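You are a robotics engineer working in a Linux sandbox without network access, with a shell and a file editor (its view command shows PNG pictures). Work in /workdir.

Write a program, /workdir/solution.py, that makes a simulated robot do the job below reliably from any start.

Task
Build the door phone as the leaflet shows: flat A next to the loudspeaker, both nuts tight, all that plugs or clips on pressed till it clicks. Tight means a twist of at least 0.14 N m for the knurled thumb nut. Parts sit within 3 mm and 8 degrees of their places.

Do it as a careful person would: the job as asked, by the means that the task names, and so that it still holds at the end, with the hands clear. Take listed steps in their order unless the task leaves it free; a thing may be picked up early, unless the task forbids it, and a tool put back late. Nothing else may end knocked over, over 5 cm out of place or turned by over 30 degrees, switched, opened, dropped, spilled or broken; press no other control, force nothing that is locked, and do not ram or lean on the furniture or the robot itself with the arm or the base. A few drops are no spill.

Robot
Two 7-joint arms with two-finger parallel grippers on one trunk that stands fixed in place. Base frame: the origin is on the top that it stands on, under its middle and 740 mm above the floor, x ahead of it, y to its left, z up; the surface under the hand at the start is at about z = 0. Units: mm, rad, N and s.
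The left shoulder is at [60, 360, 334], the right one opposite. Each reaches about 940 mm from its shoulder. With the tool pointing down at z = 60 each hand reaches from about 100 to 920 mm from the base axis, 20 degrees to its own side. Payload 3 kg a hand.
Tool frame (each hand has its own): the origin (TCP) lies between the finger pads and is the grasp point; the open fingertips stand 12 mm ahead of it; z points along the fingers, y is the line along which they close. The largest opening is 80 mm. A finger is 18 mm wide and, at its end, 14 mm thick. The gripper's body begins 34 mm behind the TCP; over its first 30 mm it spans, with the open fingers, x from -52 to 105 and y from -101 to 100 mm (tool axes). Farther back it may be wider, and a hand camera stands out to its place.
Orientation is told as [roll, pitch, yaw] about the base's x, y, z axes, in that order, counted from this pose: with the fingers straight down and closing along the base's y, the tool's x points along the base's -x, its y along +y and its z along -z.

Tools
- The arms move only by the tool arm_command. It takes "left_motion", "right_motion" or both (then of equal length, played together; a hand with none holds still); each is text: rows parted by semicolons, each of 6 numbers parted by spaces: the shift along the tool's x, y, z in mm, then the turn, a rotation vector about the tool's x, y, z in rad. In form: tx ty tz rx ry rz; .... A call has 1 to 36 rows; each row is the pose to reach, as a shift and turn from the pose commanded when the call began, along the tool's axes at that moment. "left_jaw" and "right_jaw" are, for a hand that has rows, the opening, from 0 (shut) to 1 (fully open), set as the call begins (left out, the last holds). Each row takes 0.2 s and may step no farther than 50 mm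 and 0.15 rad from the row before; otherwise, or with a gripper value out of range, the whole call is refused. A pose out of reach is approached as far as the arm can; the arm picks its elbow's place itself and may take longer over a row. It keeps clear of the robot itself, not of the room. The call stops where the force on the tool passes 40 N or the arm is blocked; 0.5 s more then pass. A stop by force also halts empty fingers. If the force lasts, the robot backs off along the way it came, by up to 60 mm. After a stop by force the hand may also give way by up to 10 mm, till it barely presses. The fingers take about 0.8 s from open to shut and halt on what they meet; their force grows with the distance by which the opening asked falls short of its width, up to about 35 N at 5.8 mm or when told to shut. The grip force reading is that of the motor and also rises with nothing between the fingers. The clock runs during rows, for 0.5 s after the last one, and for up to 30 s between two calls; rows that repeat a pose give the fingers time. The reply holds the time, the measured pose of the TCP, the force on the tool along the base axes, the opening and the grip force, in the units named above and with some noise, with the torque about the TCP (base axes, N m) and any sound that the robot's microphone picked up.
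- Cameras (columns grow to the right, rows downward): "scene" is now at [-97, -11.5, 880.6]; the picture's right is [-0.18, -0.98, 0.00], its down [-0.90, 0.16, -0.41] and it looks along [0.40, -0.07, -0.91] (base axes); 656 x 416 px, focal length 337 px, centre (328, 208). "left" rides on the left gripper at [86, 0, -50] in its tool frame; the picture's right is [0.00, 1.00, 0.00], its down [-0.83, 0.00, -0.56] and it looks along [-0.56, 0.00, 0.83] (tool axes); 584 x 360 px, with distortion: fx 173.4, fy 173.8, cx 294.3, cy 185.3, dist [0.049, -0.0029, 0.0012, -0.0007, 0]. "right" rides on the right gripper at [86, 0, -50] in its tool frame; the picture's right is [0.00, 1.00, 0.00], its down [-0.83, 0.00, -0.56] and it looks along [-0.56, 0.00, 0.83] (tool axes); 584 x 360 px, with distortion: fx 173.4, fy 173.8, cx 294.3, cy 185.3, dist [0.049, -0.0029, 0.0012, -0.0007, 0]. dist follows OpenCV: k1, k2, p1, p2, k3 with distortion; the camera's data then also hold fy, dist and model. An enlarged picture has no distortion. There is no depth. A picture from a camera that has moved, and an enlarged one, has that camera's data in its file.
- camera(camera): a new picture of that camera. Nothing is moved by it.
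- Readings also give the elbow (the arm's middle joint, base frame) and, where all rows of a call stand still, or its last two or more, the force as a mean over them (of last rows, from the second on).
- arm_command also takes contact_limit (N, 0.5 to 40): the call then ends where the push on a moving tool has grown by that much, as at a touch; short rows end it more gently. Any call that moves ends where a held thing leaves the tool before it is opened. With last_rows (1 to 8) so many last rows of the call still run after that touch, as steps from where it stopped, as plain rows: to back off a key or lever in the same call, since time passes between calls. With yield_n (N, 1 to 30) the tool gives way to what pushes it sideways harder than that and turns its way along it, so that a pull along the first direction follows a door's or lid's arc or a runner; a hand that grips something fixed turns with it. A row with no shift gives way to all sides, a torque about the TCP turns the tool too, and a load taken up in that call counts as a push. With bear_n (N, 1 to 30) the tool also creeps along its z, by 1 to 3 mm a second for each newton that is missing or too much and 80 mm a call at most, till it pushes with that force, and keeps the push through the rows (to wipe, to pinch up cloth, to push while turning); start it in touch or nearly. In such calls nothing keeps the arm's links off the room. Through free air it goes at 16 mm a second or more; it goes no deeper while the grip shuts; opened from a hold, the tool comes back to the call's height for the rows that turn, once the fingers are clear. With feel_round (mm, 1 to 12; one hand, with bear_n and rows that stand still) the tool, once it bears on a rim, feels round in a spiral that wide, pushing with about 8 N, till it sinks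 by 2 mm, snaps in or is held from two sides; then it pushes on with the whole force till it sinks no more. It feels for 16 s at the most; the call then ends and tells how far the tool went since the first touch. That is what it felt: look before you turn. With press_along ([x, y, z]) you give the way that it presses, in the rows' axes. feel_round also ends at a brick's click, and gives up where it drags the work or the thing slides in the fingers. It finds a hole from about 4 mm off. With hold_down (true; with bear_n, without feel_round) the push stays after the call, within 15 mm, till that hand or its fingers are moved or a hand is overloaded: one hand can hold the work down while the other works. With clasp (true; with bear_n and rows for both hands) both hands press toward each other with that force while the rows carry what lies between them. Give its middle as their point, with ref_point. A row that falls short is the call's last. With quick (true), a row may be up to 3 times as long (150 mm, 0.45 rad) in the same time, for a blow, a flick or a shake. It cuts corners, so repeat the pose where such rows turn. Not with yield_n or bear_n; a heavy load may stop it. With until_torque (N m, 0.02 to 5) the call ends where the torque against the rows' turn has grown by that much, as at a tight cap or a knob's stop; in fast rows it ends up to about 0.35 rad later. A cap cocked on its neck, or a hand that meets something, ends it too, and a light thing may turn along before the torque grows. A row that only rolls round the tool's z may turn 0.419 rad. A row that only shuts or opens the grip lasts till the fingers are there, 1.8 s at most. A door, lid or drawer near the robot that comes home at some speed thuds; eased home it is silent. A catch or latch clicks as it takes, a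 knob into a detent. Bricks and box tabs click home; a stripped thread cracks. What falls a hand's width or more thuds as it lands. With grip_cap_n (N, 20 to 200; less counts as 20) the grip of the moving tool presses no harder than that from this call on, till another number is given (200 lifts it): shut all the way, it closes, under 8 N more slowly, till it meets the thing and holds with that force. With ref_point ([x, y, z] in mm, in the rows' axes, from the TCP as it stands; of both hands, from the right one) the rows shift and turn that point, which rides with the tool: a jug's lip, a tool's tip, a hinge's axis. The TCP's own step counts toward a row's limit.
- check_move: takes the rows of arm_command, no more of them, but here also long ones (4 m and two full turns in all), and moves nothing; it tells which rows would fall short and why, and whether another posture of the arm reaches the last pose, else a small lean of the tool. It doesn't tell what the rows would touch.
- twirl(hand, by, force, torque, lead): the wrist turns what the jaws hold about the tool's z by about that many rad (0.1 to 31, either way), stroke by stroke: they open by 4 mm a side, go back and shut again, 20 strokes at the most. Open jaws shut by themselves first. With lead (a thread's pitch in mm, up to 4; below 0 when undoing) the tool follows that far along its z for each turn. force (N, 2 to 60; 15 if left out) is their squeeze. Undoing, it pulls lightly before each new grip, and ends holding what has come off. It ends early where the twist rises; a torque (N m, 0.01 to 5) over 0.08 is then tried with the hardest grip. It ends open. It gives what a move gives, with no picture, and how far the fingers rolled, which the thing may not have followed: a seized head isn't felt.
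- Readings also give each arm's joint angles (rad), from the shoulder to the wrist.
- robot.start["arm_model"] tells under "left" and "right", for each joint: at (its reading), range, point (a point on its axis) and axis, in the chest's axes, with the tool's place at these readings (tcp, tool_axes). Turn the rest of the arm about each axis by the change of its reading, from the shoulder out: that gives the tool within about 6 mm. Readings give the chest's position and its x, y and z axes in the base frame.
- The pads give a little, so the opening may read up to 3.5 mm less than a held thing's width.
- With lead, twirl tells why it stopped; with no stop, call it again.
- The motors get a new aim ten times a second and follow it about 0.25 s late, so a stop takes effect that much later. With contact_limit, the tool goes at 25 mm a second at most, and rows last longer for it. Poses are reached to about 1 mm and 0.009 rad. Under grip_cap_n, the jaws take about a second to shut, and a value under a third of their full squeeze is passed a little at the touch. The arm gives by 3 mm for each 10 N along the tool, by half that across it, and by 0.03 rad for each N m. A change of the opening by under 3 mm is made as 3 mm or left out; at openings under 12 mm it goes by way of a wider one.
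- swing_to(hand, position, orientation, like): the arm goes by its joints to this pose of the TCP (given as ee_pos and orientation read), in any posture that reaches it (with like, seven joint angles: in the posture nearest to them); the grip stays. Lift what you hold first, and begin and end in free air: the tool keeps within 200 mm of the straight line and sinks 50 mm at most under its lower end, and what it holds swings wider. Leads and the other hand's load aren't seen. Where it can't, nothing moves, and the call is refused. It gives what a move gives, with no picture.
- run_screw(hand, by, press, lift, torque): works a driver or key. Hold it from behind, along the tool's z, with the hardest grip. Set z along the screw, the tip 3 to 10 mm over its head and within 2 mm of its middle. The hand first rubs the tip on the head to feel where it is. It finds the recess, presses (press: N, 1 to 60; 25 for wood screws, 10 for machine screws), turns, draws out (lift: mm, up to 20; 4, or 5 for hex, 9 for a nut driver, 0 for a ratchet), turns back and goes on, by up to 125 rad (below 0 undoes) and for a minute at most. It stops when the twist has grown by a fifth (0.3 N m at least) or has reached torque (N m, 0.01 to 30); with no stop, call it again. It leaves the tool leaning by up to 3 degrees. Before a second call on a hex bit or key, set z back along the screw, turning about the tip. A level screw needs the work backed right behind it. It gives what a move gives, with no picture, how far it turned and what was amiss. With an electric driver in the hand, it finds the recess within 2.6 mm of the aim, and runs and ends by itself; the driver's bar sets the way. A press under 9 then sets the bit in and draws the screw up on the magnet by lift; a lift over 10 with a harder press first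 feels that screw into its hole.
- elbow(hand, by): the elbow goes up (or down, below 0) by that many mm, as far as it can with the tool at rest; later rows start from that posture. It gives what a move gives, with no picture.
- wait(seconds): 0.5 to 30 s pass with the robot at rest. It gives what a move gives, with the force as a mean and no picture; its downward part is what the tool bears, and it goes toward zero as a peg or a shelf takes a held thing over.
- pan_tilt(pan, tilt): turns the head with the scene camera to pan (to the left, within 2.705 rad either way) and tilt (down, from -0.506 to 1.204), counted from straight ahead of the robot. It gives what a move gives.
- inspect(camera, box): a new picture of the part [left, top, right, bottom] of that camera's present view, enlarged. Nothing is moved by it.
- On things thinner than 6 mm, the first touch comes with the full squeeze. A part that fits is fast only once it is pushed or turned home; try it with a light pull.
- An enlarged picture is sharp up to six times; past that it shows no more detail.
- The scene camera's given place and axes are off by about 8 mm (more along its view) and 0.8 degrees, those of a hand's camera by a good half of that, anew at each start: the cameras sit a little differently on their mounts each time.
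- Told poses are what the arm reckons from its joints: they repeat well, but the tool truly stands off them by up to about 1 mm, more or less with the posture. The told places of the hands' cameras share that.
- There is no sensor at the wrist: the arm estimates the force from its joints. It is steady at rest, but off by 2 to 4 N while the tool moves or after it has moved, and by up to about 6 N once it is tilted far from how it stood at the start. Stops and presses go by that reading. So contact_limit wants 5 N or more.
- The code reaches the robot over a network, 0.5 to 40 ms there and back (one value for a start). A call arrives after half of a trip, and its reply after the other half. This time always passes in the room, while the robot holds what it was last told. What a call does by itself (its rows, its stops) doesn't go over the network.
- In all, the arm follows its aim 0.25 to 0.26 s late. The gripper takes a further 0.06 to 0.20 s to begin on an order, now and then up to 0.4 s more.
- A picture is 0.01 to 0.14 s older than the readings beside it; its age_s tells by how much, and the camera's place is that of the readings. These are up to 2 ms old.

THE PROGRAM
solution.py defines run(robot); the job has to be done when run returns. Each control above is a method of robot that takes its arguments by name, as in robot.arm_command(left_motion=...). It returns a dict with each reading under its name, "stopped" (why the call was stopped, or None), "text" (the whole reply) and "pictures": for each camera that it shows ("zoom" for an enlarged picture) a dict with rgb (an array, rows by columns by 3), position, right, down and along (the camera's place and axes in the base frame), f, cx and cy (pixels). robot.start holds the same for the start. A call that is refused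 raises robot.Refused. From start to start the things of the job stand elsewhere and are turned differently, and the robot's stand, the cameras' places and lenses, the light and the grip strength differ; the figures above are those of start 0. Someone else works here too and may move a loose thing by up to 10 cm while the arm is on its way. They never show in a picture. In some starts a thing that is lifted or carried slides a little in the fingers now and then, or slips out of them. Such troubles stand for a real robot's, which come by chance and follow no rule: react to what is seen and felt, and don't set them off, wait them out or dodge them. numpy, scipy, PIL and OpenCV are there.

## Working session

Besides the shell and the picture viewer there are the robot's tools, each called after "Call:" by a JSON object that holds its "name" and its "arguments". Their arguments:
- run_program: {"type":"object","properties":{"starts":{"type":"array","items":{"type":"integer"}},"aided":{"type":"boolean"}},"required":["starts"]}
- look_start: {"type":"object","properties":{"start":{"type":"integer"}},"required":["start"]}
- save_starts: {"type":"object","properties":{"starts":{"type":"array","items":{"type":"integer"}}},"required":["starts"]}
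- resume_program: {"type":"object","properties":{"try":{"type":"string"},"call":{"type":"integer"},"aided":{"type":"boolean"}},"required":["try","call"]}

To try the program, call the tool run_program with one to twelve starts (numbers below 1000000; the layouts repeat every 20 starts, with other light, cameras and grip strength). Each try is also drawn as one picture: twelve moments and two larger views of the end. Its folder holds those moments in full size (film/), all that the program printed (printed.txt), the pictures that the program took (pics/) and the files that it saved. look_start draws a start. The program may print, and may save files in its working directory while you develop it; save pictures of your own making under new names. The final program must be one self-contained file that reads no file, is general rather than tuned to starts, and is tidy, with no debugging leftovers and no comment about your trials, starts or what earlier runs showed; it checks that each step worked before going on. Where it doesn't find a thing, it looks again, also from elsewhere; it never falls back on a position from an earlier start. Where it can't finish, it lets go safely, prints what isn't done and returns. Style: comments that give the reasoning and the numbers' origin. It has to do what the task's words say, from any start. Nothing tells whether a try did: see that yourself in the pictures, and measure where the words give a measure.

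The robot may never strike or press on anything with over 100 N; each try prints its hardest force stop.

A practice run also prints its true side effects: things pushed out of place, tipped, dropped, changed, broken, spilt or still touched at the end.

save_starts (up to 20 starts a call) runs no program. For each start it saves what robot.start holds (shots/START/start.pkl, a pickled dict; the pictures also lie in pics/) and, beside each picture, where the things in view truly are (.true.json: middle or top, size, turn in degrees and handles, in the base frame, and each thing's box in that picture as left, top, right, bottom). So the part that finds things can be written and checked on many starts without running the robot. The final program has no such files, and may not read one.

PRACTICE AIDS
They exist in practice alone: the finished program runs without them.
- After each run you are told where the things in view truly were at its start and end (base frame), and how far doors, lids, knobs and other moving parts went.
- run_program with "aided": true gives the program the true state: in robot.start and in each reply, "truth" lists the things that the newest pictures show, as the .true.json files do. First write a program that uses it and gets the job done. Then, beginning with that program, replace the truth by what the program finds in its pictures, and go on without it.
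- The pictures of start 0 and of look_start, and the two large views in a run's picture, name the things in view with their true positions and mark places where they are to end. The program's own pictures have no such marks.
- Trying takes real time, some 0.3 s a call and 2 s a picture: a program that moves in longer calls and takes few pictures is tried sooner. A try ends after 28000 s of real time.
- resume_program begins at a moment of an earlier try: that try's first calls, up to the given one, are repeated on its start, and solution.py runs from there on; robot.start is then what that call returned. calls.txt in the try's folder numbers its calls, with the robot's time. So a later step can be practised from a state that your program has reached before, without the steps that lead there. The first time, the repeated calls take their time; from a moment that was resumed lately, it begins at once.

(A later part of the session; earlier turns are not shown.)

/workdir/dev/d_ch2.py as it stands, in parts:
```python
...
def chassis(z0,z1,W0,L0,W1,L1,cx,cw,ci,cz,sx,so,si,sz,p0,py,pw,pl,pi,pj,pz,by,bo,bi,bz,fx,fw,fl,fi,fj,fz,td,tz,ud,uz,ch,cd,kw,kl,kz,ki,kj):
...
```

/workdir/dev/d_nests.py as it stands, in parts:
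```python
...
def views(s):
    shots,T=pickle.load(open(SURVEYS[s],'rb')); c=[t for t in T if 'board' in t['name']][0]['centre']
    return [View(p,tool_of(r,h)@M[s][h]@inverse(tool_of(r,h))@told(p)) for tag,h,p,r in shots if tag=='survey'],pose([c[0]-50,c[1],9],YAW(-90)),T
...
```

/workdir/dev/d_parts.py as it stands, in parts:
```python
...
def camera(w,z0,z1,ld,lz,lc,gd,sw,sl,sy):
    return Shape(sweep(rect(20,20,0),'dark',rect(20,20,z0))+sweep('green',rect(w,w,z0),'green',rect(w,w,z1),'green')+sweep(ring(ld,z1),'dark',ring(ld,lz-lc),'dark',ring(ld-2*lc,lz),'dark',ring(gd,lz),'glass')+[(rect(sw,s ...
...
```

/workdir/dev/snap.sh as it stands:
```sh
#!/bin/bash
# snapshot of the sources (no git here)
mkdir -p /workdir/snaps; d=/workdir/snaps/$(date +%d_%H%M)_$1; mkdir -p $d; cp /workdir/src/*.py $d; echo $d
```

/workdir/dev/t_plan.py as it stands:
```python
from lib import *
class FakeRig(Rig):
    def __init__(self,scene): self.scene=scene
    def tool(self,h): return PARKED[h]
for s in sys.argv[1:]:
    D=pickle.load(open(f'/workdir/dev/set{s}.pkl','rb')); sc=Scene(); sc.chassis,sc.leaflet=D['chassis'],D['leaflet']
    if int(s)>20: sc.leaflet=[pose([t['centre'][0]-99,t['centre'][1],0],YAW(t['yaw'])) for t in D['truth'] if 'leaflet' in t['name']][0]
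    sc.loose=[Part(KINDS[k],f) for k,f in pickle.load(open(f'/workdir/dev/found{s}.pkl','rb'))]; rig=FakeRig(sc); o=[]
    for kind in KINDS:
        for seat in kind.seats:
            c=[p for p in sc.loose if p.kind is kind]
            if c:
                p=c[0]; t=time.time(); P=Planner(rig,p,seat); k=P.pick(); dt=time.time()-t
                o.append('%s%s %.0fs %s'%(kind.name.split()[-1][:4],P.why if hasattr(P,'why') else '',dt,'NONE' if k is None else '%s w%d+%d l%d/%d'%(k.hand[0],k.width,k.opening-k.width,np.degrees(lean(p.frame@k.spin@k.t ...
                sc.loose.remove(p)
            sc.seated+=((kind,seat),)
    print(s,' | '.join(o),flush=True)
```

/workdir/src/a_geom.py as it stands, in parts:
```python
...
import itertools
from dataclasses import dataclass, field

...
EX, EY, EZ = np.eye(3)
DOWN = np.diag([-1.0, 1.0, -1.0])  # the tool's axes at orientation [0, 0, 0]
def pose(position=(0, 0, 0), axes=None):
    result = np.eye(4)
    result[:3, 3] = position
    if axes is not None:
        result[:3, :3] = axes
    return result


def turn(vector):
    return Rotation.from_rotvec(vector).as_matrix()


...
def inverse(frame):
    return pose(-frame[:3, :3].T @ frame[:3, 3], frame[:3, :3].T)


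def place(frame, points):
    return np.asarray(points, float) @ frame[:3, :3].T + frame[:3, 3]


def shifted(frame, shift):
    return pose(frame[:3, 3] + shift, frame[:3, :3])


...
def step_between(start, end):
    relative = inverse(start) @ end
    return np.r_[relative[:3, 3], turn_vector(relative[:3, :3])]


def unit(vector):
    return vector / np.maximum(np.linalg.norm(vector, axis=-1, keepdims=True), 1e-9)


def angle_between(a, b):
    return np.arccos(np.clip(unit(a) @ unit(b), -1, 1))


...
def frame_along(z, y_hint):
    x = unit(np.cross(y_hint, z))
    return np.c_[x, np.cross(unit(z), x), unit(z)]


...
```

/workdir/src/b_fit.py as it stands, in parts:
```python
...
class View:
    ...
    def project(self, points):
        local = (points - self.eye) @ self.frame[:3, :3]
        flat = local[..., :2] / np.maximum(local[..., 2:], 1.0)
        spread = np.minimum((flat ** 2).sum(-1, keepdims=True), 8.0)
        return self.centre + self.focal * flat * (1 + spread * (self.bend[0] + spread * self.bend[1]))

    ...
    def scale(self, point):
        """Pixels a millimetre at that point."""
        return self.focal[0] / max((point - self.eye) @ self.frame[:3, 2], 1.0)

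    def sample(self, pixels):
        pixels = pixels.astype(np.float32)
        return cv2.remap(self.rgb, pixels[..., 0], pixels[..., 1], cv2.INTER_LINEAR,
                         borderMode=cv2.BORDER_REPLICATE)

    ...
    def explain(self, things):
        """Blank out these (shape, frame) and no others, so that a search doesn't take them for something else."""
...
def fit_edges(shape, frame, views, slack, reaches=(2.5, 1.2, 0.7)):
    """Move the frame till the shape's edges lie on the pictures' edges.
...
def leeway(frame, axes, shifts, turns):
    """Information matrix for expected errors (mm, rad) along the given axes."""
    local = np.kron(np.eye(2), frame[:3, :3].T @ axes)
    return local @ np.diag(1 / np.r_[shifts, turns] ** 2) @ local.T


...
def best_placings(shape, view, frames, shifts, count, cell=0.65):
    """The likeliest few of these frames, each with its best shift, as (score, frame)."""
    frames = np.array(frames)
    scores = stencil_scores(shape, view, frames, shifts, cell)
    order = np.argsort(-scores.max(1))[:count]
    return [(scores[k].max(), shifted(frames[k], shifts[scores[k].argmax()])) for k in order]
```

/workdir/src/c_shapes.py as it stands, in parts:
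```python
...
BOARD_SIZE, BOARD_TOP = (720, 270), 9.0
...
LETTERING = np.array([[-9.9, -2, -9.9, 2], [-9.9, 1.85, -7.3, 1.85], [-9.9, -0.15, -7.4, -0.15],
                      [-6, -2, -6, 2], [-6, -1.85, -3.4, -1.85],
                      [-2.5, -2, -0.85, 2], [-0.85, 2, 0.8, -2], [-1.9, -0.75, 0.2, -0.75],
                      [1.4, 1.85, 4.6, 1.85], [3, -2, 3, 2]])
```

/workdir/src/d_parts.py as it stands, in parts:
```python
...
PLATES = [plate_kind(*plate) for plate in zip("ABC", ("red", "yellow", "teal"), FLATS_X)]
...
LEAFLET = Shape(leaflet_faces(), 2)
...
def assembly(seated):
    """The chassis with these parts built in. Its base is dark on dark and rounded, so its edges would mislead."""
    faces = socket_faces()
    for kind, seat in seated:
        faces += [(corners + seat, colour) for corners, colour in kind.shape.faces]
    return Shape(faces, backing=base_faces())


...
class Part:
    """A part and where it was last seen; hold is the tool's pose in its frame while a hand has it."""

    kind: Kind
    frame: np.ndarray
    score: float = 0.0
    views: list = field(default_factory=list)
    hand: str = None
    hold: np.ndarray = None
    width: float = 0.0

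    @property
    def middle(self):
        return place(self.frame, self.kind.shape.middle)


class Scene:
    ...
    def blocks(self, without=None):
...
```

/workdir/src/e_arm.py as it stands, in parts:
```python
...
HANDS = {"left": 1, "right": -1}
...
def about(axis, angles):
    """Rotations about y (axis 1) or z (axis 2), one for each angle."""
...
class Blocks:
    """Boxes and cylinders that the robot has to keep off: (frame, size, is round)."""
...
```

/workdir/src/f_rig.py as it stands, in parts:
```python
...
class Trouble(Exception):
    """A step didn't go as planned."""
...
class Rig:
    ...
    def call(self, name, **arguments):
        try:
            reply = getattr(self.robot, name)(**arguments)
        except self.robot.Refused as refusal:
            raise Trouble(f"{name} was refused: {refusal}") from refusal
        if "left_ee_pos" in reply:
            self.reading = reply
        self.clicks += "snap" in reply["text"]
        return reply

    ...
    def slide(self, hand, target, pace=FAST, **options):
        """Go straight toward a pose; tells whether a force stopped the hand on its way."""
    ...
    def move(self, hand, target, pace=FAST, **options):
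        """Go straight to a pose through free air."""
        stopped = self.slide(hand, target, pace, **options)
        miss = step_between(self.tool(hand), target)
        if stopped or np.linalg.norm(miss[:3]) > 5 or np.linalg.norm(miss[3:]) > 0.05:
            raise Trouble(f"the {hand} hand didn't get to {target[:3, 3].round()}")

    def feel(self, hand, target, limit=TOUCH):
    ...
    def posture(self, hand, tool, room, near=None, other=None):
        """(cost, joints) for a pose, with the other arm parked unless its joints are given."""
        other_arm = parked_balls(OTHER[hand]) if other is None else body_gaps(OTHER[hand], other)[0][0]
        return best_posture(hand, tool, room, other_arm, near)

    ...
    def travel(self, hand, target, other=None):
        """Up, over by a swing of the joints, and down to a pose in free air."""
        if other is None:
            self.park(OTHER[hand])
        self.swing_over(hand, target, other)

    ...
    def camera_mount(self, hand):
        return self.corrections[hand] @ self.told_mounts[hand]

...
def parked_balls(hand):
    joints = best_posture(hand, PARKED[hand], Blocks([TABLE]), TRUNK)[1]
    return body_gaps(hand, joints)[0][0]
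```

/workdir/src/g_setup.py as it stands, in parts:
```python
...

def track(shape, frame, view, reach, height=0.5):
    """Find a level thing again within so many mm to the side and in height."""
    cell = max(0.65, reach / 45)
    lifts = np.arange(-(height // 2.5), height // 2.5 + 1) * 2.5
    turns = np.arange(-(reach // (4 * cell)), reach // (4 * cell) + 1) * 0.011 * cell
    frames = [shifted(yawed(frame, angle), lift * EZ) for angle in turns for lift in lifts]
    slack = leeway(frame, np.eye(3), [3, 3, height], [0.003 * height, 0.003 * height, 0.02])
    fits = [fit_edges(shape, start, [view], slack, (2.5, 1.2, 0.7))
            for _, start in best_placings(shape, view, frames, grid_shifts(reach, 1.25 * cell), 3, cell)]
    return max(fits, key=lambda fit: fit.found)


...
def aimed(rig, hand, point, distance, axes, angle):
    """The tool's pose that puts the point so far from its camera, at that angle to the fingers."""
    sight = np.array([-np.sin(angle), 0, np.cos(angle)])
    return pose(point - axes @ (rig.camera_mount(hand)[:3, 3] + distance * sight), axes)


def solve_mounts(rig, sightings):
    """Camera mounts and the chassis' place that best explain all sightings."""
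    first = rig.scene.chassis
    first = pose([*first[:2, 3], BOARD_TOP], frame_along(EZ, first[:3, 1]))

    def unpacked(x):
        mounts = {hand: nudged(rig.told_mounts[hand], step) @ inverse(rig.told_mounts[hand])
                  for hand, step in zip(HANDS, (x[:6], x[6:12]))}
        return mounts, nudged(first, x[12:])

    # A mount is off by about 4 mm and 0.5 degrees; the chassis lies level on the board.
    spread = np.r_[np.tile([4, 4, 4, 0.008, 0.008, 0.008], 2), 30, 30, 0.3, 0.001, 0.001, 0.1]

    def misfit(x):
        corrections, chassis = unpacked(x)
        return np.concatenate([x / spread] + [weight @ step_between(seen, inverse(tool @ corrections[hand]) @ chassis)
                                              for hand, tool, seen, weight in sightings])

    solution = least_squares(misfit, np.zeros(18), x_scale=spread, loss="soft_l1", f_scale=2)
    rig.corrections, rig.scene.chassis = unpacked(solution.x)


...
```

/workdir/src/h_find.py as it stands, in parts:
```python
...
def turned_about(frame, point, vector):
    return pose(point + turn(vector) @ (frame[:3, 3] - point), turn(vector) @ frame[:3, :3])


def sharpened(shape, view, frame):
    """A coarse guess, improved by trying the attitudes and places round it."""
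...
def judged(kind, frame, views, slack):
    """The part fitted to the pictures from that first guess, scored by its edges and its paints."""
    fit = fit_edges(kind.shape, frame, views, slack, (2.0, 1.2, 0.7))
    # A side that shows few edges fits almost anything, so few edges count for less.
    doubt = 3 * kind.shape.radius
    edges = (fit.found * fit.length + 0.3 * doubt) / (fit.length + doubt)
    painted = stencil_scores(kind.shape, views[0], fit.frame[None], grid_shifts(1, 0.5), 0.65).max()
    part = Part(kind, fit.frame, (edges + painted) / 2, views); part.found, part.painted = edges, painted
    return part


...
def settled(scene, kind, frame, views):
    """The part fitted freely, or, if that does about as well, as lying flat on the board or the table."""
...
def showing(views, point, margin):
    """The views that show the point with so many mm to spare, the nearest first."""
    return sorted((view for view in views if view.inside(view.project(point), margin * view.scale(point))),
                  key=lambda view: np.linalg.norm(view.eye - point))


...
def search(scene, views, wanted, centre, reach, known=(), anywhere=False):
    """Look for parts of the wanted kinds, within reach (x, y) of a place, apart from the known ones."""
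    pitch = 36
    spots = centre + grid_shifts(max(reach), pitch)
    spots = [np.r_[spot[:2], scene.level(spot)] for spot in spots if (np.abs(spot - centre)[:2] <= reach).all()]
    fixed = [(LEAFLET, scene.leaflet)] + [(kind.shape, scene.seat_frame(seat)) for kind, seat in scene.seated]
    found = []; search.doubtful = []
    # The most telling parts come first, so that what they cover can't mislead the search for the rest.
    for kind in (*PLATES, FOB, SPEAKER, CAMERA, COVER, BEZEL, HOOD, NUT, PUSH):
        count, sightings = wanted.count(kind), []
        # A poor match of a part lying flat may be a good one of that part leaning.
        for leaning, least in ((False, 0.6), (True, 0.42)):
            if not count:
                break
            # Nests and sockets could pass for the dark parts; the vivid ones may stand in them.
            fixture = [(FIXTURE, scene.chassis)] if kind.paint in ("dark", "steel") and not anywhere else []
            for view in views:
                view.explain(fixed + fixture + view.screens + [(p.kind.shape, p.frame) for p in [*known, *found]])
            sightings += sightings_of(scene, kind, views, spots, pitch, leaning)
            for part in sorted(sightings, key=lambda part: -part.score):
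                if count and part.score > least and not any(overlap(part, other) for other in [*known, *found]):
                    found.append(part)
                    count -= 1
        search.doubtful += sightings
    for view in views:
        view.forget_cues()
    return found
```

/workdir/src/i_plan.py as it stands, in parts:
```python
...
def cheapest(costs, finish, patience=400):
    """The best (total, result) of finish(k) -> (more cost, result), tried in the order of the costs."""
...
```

```bash
cd /workdir && sed -i 's/Blocks(\[TABLE\]), TRUNK)\[1\]/Blocks([TABLE]), TRUNK[:1])[1]/' src/f_rig.py && cat > dev/plans.sh <<'EOF'
cd /workdir/dev; export OPENBLAS_NUM_THREADS=1; (python3 t_plan.py 0 1 2 3 5 8 10 12 > /tmp/p1.txt &  python3 t_plan.py 13 16 17 21 23 28 32 37 > /tmp/p2.txt; wait); cat /tmp/p1.txt /tmp/p2.txt | python3 -c "
import sys,re
for l in sys.stdin:
    s,rest=l.strip().split(' ',1)
    print(s,' | '.join(x.strip().replace('inf, ','-') for x in rest.split('|') if 'inf' in x or 'NONE' in x or re.search(r'\[([4-9]|\d\d)\.',x) or 'push' in x))"
EOF
time bash dev/plans.sh
```

```text
0 push[-10.58] 3s r w13+12 l45/134 | push[--10.01] 13s l w13+12 l0/90 | push[-7.51] 27s l w13+12 l0/90
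1 push[-5.87] 15s l w13+12 l0/90 | push[-5.83] 24s l w13+12 l0/90 | push[--10.5] 6s l w26+7 l0/90
2 B[4.34, 4.34] 13s l w14+12 l30/29 | push[-10.59] 3s r w13+12 l44/134 | push[-9.71] 13s l w13+12 l0/90 | push[-7.94] 17s r w13+12 l0/90
3 push[--10.04] 7s l w13+12 l14/105 | push[-8.71] 35s l w13+7 l0/90 | push[--9.86] 8s l w26+12 l0/90
5 A[-4.17] 32s l w26+12 l15/105 | push[-7.26] 12s r w13+12 l0/90 | push[-5.88] 26s r w13+12 l0/90 | push[--10.85] 5s l w26+12 l0/90
8 B[-7.99] 12s l w26+12 l30/119 | push[-6.8] 13s r w13+12 l0/90 | push[--10.57] 5s l w13+7 l0/90 | push[--10.95] 13s r w13+12 l14/75
10 push[-5.82] 16s r w13+12 l0/90 | push[-5.85] 19s l w13+12 l0/90
12 push[--9.59] 7s l w13+12 l0/90 | push[-5.79] 36s l w13+12 l0/90 | push[-5.81] 20s l w13+12 l0/90
13 modu[--14.8] 4s r w30+9 l26/29 | push[-6.75] 13s l w13+12 l0/90 | push[-6.44] 26s l w13+12 l0/90 | push[-6.29] 28s l w13+12 l0/90
16 read[--10.79] 3s r w28+12 l14/14 | B[--15.44] 7s r w25+12 l46/90 | push[-10.72] 3s r w13+12 l45/134 | push[--9.88] 6s l w13+12 l0/90 | push[--11.28] 4s l w26+12 l15/90
17 push[--10.34] 2s r w13+12 l15/105 | push[-5.81] 25s l w13+12 l0/90 | push[--10.93] 4s l w26+12 l0/90
21 push[-5.94] 16s l w13+12 l0/90 | push[-5.82] 30s l w13+12 l0/90 | push[--10.63] 7s l w26+7 l0/90
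23 push[-9.17] 28s r w13+7 l0/90 | push[-10.08] 12s r w13+12 l45/134 | push[--9.89] 12s l w26+12 l0/90
28 B[-7.99] 12s l w26+12 l30/119 | push[-6.78] 14s r w13+12 l0/90 | push[--10.44] 5s l w13+7 l0/90 | push[--11.0] 11s r w13+12 l14/75
32 push[--9.74] 7s l w13+12 l0/90 | push[-5.82] 20s l w13+12 l0/90 | push[-5.83] 35s l w13+12 l0/90
37 push[-5.84] 23s l w13+12 l0/90 | push[--10.45] 8s l w26+12 l0/90
real	9m31.401s
user	17m29.773s
sys	0m10.020s
```

```bash
cd /workdir
bash dev/snap.sh planner_ok; cat dev/xb.py dev/x3.py dev/x4.py | cut -c1-220
```

```text
/workdir/snaps/01_2141_planner_ok
# scratch helper for physics experiments
import sys,pickle; sys.path.insert(0,'/workdir/dev')
import base0
from base0 import rmat,notes
class X(base0.B):
    def __init__(s,robot):
        super().__init__(robot); s.shots=[]; s.all={}
    def show(s,tag,h,r):
        p,R=s.pose(h)
        print(tag,np.round(p,1),'F',r.get(h+'_wrist_force'),'w',r[h+'_gripper_width'],'t',r['time_s'],'|',' / '.join(n for n in notes(r) if not n.startswith('stops so'))[:200].replace('the force on the tool changed by as
    def mv(s,tag,h,*way,jaw=None,step=40,hold=0,**k):
        rows=s.rows(h,way,step) if way else []
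        rows=rows+[rows[-1] if rows else np.zeros(6)]*hold
        a={h+'_motion':';'.join(' '.join('%.4f'%x for x in r) for r in rows)}
        if jaw is not None: a[h+'_jaw']=jaw/80
        r=s.call('arm_command',**a,**k)
        if tag: s.show(tag,h,r)
        return r
    def snap(s,tag,h,Xp,half):
        z=s.zoom(h,Xp,half,s.cam(h)); s.shots.append((tag,h,z,{k:v for k,v in s.last.items() if k not in('pictures','text','truth')},s.truth)); 
        pickle.dump(s.shots,open('shots.pkl','wb')); return z
import numpy as np
from scipy.spatial.transform import Rotation as Rot
def find(b,h,name,near):
    b.snap('find',h,np.r_[near[:2],15],110)
    c=[t for t in b.truth if name in t['name']]
    t=min(c,key=lambda t:np.linalg.norm(np.subtract(t['centre'][:2],near[:2]))); print('found',t['name'],t['centre'],t['yaw'],t['tilt']); return t
def chassis(b): 
    t=[t for t in b.truth if 'chassis' in t['name']]
    if t: b.C=np.r_[t[0]['centre'][:2],0]
    return b.C
def hop(b,h,p,R):
    if not b.swing(h,p,R,False):
        b.swing(h,[400,200 if h=='left' else -200,250],R,False); b.swing(h,p,R,False)
def pick(b,h,name,near,grip,off,w,pitch=0,extra=14):
    for k in range(3):
        hop(b,h,[near[0]+10,near[1],130],rmat([0,pitch,np.radians(near[2]+off)]))
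        t=find(b,h,name,near)
        R0=rmat([0,pitch,np.radians((t['yaw'] if len(near)==3 else near[2])+off)]); P=np.r_[t['centre'][:2],t['foot_top_z'][0]+grip]
        b.mv(None,h,(P+[0,0,35],R0),jaw=min(80,w+extra))
        b.mv(name+' down',h,(P,R0),step=10,contact_limit=10)
        r=b.mv('grip',h,jaw=0,hold=2)
        if abs(r[h+'_gripper_width']-w)<4:
            b.mv(None,h,(P+[0,0,90],R0)); return
        b.mv(None,h,jaw=min(80,w+extra),hold=1); b.mv(None,h,(P+[0,0,90],R0))
def put(b,h,name,lx,ly,zb,grip,yaw1,w,press=(8,16,28),shots=True,pull=False):
    R1=rmat([0,0,np.radians(yaw1)])
    Q=chassis(b)+[ly,-lx,zb+grip]
    hop(b,h,Q+[0,0,70],R1)
    b.mv('over',h,(Q+[0,0,22],R1),hold=1)
    b.snap(name,h,Q+[0,0,-grip+18],36)
    Q=chassis(b)+[ly,-lx,zb+grip]
    b.mv(None,h,(Q+[0,0,12],R1),hold=1)
    b.mv('touch',h,(Q+[0,0,-2],R1),step=5,contact_limit=6)
    for f in press:
        b.mv('bear %d'%f,h,hold=6,bear_n=f)
    if shots: b.snap(name,h,Q+[0,0,-grip+10],30)
    if pull: b.mv('pull',h,(b.pose(h)[0]+[0,0,1.5],R1),hold=2)
    b.mv('open',h,jaw=w+7,hold=2)
    b.mv(None,h,(Q+[0,0,70],R1))
    b.snap(name,h,Q+[0,0,-grip+10],40)
    print([(t['centre'],t['yaw'],t['tilt'],t['foot_top_z']) for t in b.truth if name in t['name']])
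import sys; sys.path.insert(0,'/workdir/dev')
from xb import *
def run(robot):
    b=X(robot); b.C=np.array([290,-70,0.]); q=0.5**.5
    a=np.array([.385,-.923,0]); R=rmat([0,0,np.arctan2(a[1],a[0])]); h='right'
    for k in range(2):
        hop(b,h,[352,-262,110],R)
        t=find(b,h,'push',(352,-262)); P=np.r_[t['centre'][:2],9+13.2]-8.8*a
        b.mv(None,h,(P+[0,0,30],R),jaw=25); b.mv('down',h,(P,R),step=10,contact_limit=10)
        r=b.mv('grip',h,jaw=0,hold=2); b.mv(None,h,(P+[0,0,120],R))
        if r['right_gripper_width']>10: break
    G=np.array([370,-20,260.]); zg=np.array([0,q,-q]); xg=np.array([0,-q,-q]); Rg=np.c_[xg,np.cross(zg,xg),zg]
    hop(b,h,G,Rg); b.snap('held',h,G+6.7*zg,25)
    zt=xg; xt=zg; Rt=np.c_[xt,np.cross(zt,xt),zt]; T=G+6.7*zg-22.3*xg; h='left'
    hop(b,h,T-60*zt,Rt); print(b.last['left_joint angles'],b.last['right_joint angles'])
    b.snap('held',h,G+6.7*zg,30)
    print(robot.check_move(left_motion='0 0 20 0 0 0;0 0 40 0 0 0;0 0 50 0 0 0;0 0 60 0 0 0')['text'][-400:])
    b.mv('near',h,(T-15*zt,Rt),jaw=26); b.snap('held',h,G+6.7*zg,25)
    b.mv('at',h,(T,Rt),step=5,contact_limit=8); b.snap('held',h,G+6.7*zg,25)
    b.mv('take',h,jaw=0,hold=2); b.show('other','right',b.last)
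    b.mv('let go','right',jaw=25,hold=2); b.show('other','left',b.last)
    b.mv('back','right',(G-50*zg,Rg)); b.snap('held',h,T+12*zt,25); b.snap('held','right',T+12*zt,25)
    hop(b,'right',[380,-400,400],rmat([0,0,0]))
    put(b,h,'push',-8,-15.5,20,26.5,0,13,press=(12,20,28),pull=True)
import sys; sys.path.insert(0,'/workdir/dev')
from xb import *
def run(robot):
    b=X(robot); b.C=np.array([290,-70,0.])
    hop(b,'right',[380,-400,400],rmat([0,0,0]))
    H=np.array([383,243,35.])
    for yaw,pitch in ((-55,0.1),(0,0.0),(90,0.0),(-130,0.0),(0,0.55)):
        p,R=b.look('left',H,190,rmat([0,pitch,np.radians(yaw)]))
        if b.swing('left',p,R,False): b.snap('hood','left',H,50)
    pick(b,'left','camera',(164,95,136),20,-180,30); put(b,'left','camera',-90,0,20,20,90,30,press=(12,20,28))
    pick(b,'left','cover',(425,-70,-90),24,180,58,extra=18); put(b,'left','cover',0,0,13,24,90,58,press=(12,))
    hop(b,'left',[380,360,350],rmat([0,0,0])); h='right'
    pick(b,h,'nut',(366,-192,-90,0),15,0,20)
    Q=chassis(b)+[0,-122,43+15]; R1=rmat([0,0,-np.pi/2])
    hop(b,h,Q+[0,0,60],R1); b.mv('over',h,(Q+[0,0,20],R1),hold=1); b.snap('nut',h,Q-[0,0,5],30)
    b.mv('touch',h,(Q,R1),step=2,contact_limit=5); b.snap('nut',h,Q-[0,0,5],30)
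    for k in range(3):
        r=b.call('twirl',hand=h,by=20,lead=1.5,torque=0.2); b.show('twirl',h,r); print(notes(r),r['right_torque'])
        b.snap('nut',h,Q-[0,0,5],30); print([(t['centre'],t['yaw'],t['tilt'],t['foot_top_z']) for t in b.truth if 'nut' in t['name']])
```

```bash
cd /workdir && ls runs | tr '\n' ' ' | cut -c1-900; echo; tail -n 30 runs/019_start0/printed.txt | cut -c1-260; grep -h -i "heard" -r runs/*/printed.txt | cut -c1-200 | sort | uniq -c | sort -rn | head
```

```text
002_start0 003_start0 004_start0 005_start0 006_start0 007_start16 008_start0 008_start1 008_start10 008_start12 008_start13 008_start17 008_start2 008_start3 008_start5 008_start8 009_start0 010_start0 011_start0 012_start0 013_start8 014_start0 015_start0 016_start0 017_start0 018_start0 019_start0 020_start0 021_start10 022_start0 022_start16 023_start21 023_start23 023_start28 023_start30 023_start32 023_start37 024_start30 024_start37 

twirl [ 289.5 -191.7   57.7] F [-1.0, -0.8, -0.1] w 30.2 t 191.2 | fingers rolled: 7.086 / strokes: 5 / stopped: the twist at the wrist rose to the torque asked for
['fingers rolled: 7.086', 'strokes: 5', 'stopped: the twist at the wrist rose to the torque asked for'] [-0.04, -0.2, -0.08]
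[('b nut', [289.0, -191.0, 50.0], -144.0, 0), ('b nut', [380.0, -313.0, 17.0], -34.0, 0), ('assis', [290.0, -69.0, 30.0], -90.0, 0)]
twirl [ 289.6 -191.4   59.7] F [0.9, -0.6, 0.8] w 31.2 t 248.7 | fingers rolled: 12.008 / strokes: 6
['fingers rolled: 12.008', 'strokes: 6'] [0.04, 0.08, -0.04]
[('b nut', [289.0, -191.0, 50.0], -145.0, 0), ('b nut', [380.0, -313.0, 17.0], -34.0, 0), ('assis', [290.0, -69.0, 30.0], -90.0, 0)]
REFUSED left [390, -313, 130] it found no way there; nothing moved
REFUSED left [390, -313, 130] it found no way there; nothing moved
found knurled thumb nut [380.0, -313.0, 17.0] -34.0 0
nut down [ 380.5 -313.    34. ] F [-0.1, 0.3, 0.8] w 34.3 t 258.1 | stopped in row 4 (left hand): TOUCH
grip [ 379.3 -313.2   34.3] F [0.2, 0.2, 1.7] w 18.5 t 259.4 | 
over [289.8  52.6  73.2] F [-1.8, 0.3, 2.4] w 18.5 t 264.6 | stopped in row 2 (left hand): the force on the tool passed its limit at 110 N (the readings are from after the stop); the commanded pose is now the measured one
touch [289.8  52.6  73.2] F [-1.1, 0.2, 1.9] w 18.5 t 265.7 | stopped in row 3 (left hand): TOUCH
twirl [289.9  53.2  70.9] F [-0.2, 0.7, 0.9] w 29.6 t 328.1 | fingers rolled: 20.769 / strokes: 7
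['stops so far: 1, the hardest at 110 N', 'fingers rolled: 20.769', 'strokes: 7'] [-0.11, -0.07, 0.08]
[('b nut', [290.0, -191.0, 50.0], -145.0, 0), ('b nut', [289.0, 53.0, 53.0], -143.0, 0), ('assis', [290.0, -69.0, 30.0], -90.0, 0)]
found rain hood [383.0, 243.0, 35.0] -55.0 0
hood down [383.1 243.6  56.6] F [-0.7, -0.8, 1.2] w 80.1 t 336.8 | 
grip [383.1 243.6  56.8] F [-0.1, -0.7, 1.2] w 64.2 t 338.7 | 
      1 bear [291.   39.6  60.7] F [-3.7, 4.7, 23.2] w 64.2 t 500.9 | heard: snap
      1 bear 28 [ 341.  -162.8   41.7] F [-7.2, 7.5, 28.5] w 39.2 t 74.4 | heard: snap
      1 bear 20 [290.4  19.6  39.6] F [-2.5, 4.7, 18.7] w 29.1 t 48.1 | heard: snap
```

```bash
cd /workdir && cat > src/j_look.py <<'EOF'


# ---------------------------------------------------------------------------
# Close looks: at a part that lies, at a part in the hand, and at the chassis
# ---------------------------------------------------------------------------

PRINT_GRAIN = 0.2  # mm a pixel in the picture of a plate's lettering


@functools.lru_cache(maxsize=None)
def inked_word():
    """The word FLAT where it stands on a plate's top of 22 x 6 mm."""
    ink = np.zeros((round(6 / PRINT_GRAIN), round(22 / PRINT_GRAIN)), np.uint8)
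    for stroke in np.round(16 * ((LETTERING.reshape(-1, 2, 2) + [11, 3]) / PRINT_GRAIN - 0.5)).astype(np.int32):
        cv2.polylines(ink, [stroke], False, 255, 2, cv2.LINE_AA, 4)
    return cv2.GaussianBlur(np.float32(ink), (0, 0), 1.3)


def legibility(frame, view):
    """How well a plate's top reads as FLAT in that frame, and with the plate turned end for end."""
    top = place(frame, [0, 0, 25])
    if view.scale(top) * frame[:3, 2] @ unit(view.eye - top) < 1.2:
        return np.zeros(2)
    along, up = np.meshgrid(*(np.arange(PRINT_GRAIN / 2 - half, half, PRINT_GRAIN) for half in (11.6, 4)))
    patch = view.sample(view.project(place(frame, np.stack([-up, along, 25 + 0 * up], -1))))
    # The print is light on the dark plates and dark on the yellow one.
    level = patch.mean(-1)
    ink = np.abs(level - np.median(level))
    return np.array([cv2.matchTemplate(ink, np.ascontiguousarray(inked_word()[::way, ::way]),
                                       cv2.TM_CCOEFF_NORMED).max() for way in (1, -1)])


def righted(kind, frame, view):
    """The frame, turned end for end if the part is a name plate whose lettering says so."""
    if kind not in PLATES:
        return frame
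    straight, turned = legibility(frame, view)
    return frame @ pose(axes=about(2, np.pi)) if turned > max(straight + 0.08, 0.4) else frame


def refitted(scene, part, views):
    """The part fitted anew from where it was last seen."""
    views[0].explain(views[0].screens)
    return settled(scene, part.kind, sharpened(part.kind.shape, views[0], part.frame), views)


def look_at(rig, hand, part, afresh):
    """Bring a lying part's frame up to date; tells whether it is still about there.

    Afresh, all its attitudes are tried again, and its neighbours are measured too.
    """
    scene, kind = rig.scene, part.kind
    view = rig.view(hand, part.middle, min(kind.shape.radius + (30 if afresh else 15), 130))
    others = [other for other in scene.loose if other is not part]
    options = [refitted(scene, part, [view])]
    if afresh or options[0].score < part.score - 0.15:
        options += search(scene, [view], [kind], part.middle, (0, 0), others)
    # The new picture has to bear a guess out by itself; the one before it then adds a second angle.
    best = max(options, key=lambda option: option.score)
    if best.score < 0.42:
        return False
    part.frame, part.score = righted(kind, best.frame, view), best.score
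    for other in others:
        if afresh and showing([view], other.middle, 5):
            again = refitted(scene, other, [view])
            other.frame = again.frame if again.score > 0.55 else other.frame
    return True


def measure_hold(rig, view):
    """Fit the held part to a picture of its own hand's camera. It may have slid or turned between the pads."""
    part = rig.held
    shape, tool = part.kind.shape, rig.tool(part.hand)
    expected = tool @ inverse(part.hold)
    middle = place(expected, shape.middle)
    sight = unit(np.cross(tool[:3, 1], np.cross(middle - view.eye, tool[:3, 1])))
    frames = [shifted(turned_about(expected, tool[:3, 3], angle * tool[:3, 1]), depth * sight)
              for angle in np.arange(-6, 7) * min(0.08, 3 / shape.radius) for depth in range(-12, 13, 3)]
    shifts = np.outer(np.arange(-12, 12.1, 0.5), np.cross(sight, tool[:3, 1]))
    view.explain(view.screens)
    starts = [expected] + [frame for _, frame in best_placings(shape, view, frames, shifts, 3, 0.4)]
    # The pads centre the part and square it; only in their own plane is it free.
    fits = [fit_edges(shape, start, [view], leeway(start, tool[:3, :3], [2, 0.3, 2], [0.015, 0.1, 0.015]))
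            for start in starts]
    fits[0].found += 0.03
    fit = max(fits, key=lambda fit: fit.found)
    if fit.found < 0.4:
        raise Trouble(f"the {part.kind.name} doesn't sit in the fingers as it should")
    part.frame, part.score = righted(part.kind, fit.frame, view), fit.found
    part.hold = inverse(part.frame) @ tool
    view.screens.append((shape, part.frame))


def look_in_hand(rig):
    part = rig.held
    middle = place(rig.tool(part.hand) @ inverse(part.hold), part.kind.shape.middle)
    measure_hold(rig, rig.view(part.hand, middle, part.kind.shape.radius + 12))


def measure_chassis(rig, view):
    """Bring the chassis' frame up to date: its board lies loose, and each posture of an arm errs differently."""
    scene = rig.scene
    view.explain(view.screens)
    for reach in (4, 25, 110):
        fit = track(assembly(scene.seated), levelled(scene.chassis), view, reach, 1.5)
        if fit.found > 0.5 and fit.length > 120:
            scene.chassis = fit.frame
            return
    raise Trouble("the chassis isn't where it was")


def watch(rig, point, distance, half):
    """A picture of a place from above, by whichever hand gets there most easily."""
    room, options = Blocks(rig.scene.blocks()), []
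    for hand, yaw, angle, (tip, roll) in itertools.product(
            HANDS, np.arange(-2, 3) * np.pi / 4, (0.3, 0.6), ((0, 0), (0.4, 0), (0.4, 0.4), (0.4, -0.4))):
        tool = aimed(rig, hand, point, distance, turn(EY * tip) @ turn(EX * roll) @ turn(EZ * yaw) @ DOWN, angle)
        sight = point - place(tool, rig.camera_mount(hand)[:3, 3])
        far = np.linalg.norm(rig.tool(hand)[:3, 3] - tool[:3, 3]) / 500
        options.append((2 * angle_between(sight, -EZ) + 0.2 * abs(yaw) + far + 9 * (tool[2, 3] < 90), hand, tool))
    cost, best = cheapest(np.array([option[0] for option in options]),
                          lambda k: (rig.posture(*options[k][1:], room)[0], options[k][1:]))
    if cost == np.inf:
        raise Trouble(f"neither camera gets a view of {point.round()}")
    rig.travel(*best)
    return rig.view(best[0], point, half)
EOF
python3 - <<'EOF'
p='/workdir/src/g_setup.py'; s=open(p).read()
s=s.replace('''def track(shape''','''def levelled(chassis):
    return pose([*chassis[:2, 3], BOARD_TOP], frame_along(EZ, chassis[:3, 1] * [1, 1, 0]))


def track(shape''')
s=s.replace('''    first = rig.scene.chassis
    first = pose([*first[:2, 3], BOARD_TOP], frame_along(EZ, first[:3, 1]))
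''','''    first = levelled(rig.scene.chassis)
''')
s+='''

def measure_leaflet(rig, hand):
    """Parts may lie close to the leaflet, so its place is taken again, from where this hand made its survey."""
    view = rig.view(hand, place(rig.scene.leaflet, [0, 70, 130]), 260)
    fit = track(LEAFLET, rig.scene.leaflet, view, 30)
    if fit.found > 0.5:
        rig.scene.leaflet = fit.frame
'''
open(p,'w').write(s)
p='/workdir/src/f_rig.py'; s=open(p).read()
s=s.replace('''self.clicks += "snap" in reply["text"]''','''self.clicks += any(line.startswith("heard") and "snap" in line for line in reply["text"].splitlines())''')
s=s.replace('''        stopped = self.slide(hand, target, pace, **options)
        miss = step_between(self.tool(hand), target)
        if stopped or np.linalg.norm(miss[:3]) > 5 or np.linalg.norm(miss[3:]) > 0.05:
            raise Trouble(f"the {hand} hand didn't get to {target[:3, 3].round()}")
''','''        for allowed in (0.8, 4):
            if self.slide(hand, target, pace, **options):
                break
            miss = step_between(self.tool(hand), target)
            if np.linalg.norm(miss[:3]) < allowed and np.linalg.norm(miss[3:]) < allowed / 80:
                return
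        raise Trouble(f"the {hand} hand didn't get to {target[:3, 3].round()}")
''')
open(p,'w').write(s)
p='/workdir/src/h_find.py'; s=open(p).read()
s=s.replace('''    part = Part(kind, fit.frame, (edges + painted) / 2, views); part.found, part.painted = edges, painted
    return part
''','''    return Part(kind, fit.frame, (edges + painted) / 2)
''')
s=s.replace("found = []; search.doubtful = []","found = []").replace("        search.doubtful += sightings\n","")
open(p,'w').write(s)
p='/workdir/src/d_parts.py'; s=open(p).read()
s=s.replace("    views: list = field(default_factory=list)\n","")
open(p,'w').write(s)
p='/workdir/src/a_geom.py'; s=open(p).read()
s=s.replace("from dataclasses import dataclass, field","from dataclasses import dataclass")
open(p,'w').write(s)
EOF
cat dev/base0.py | grep -n "def notes" -A4
```

```text
73:def notes(r): return [l for l in r['text'].split('\n') if not l.startswith(('left_','right_','chest','head','time')) and 'joints allow' not in l]
```

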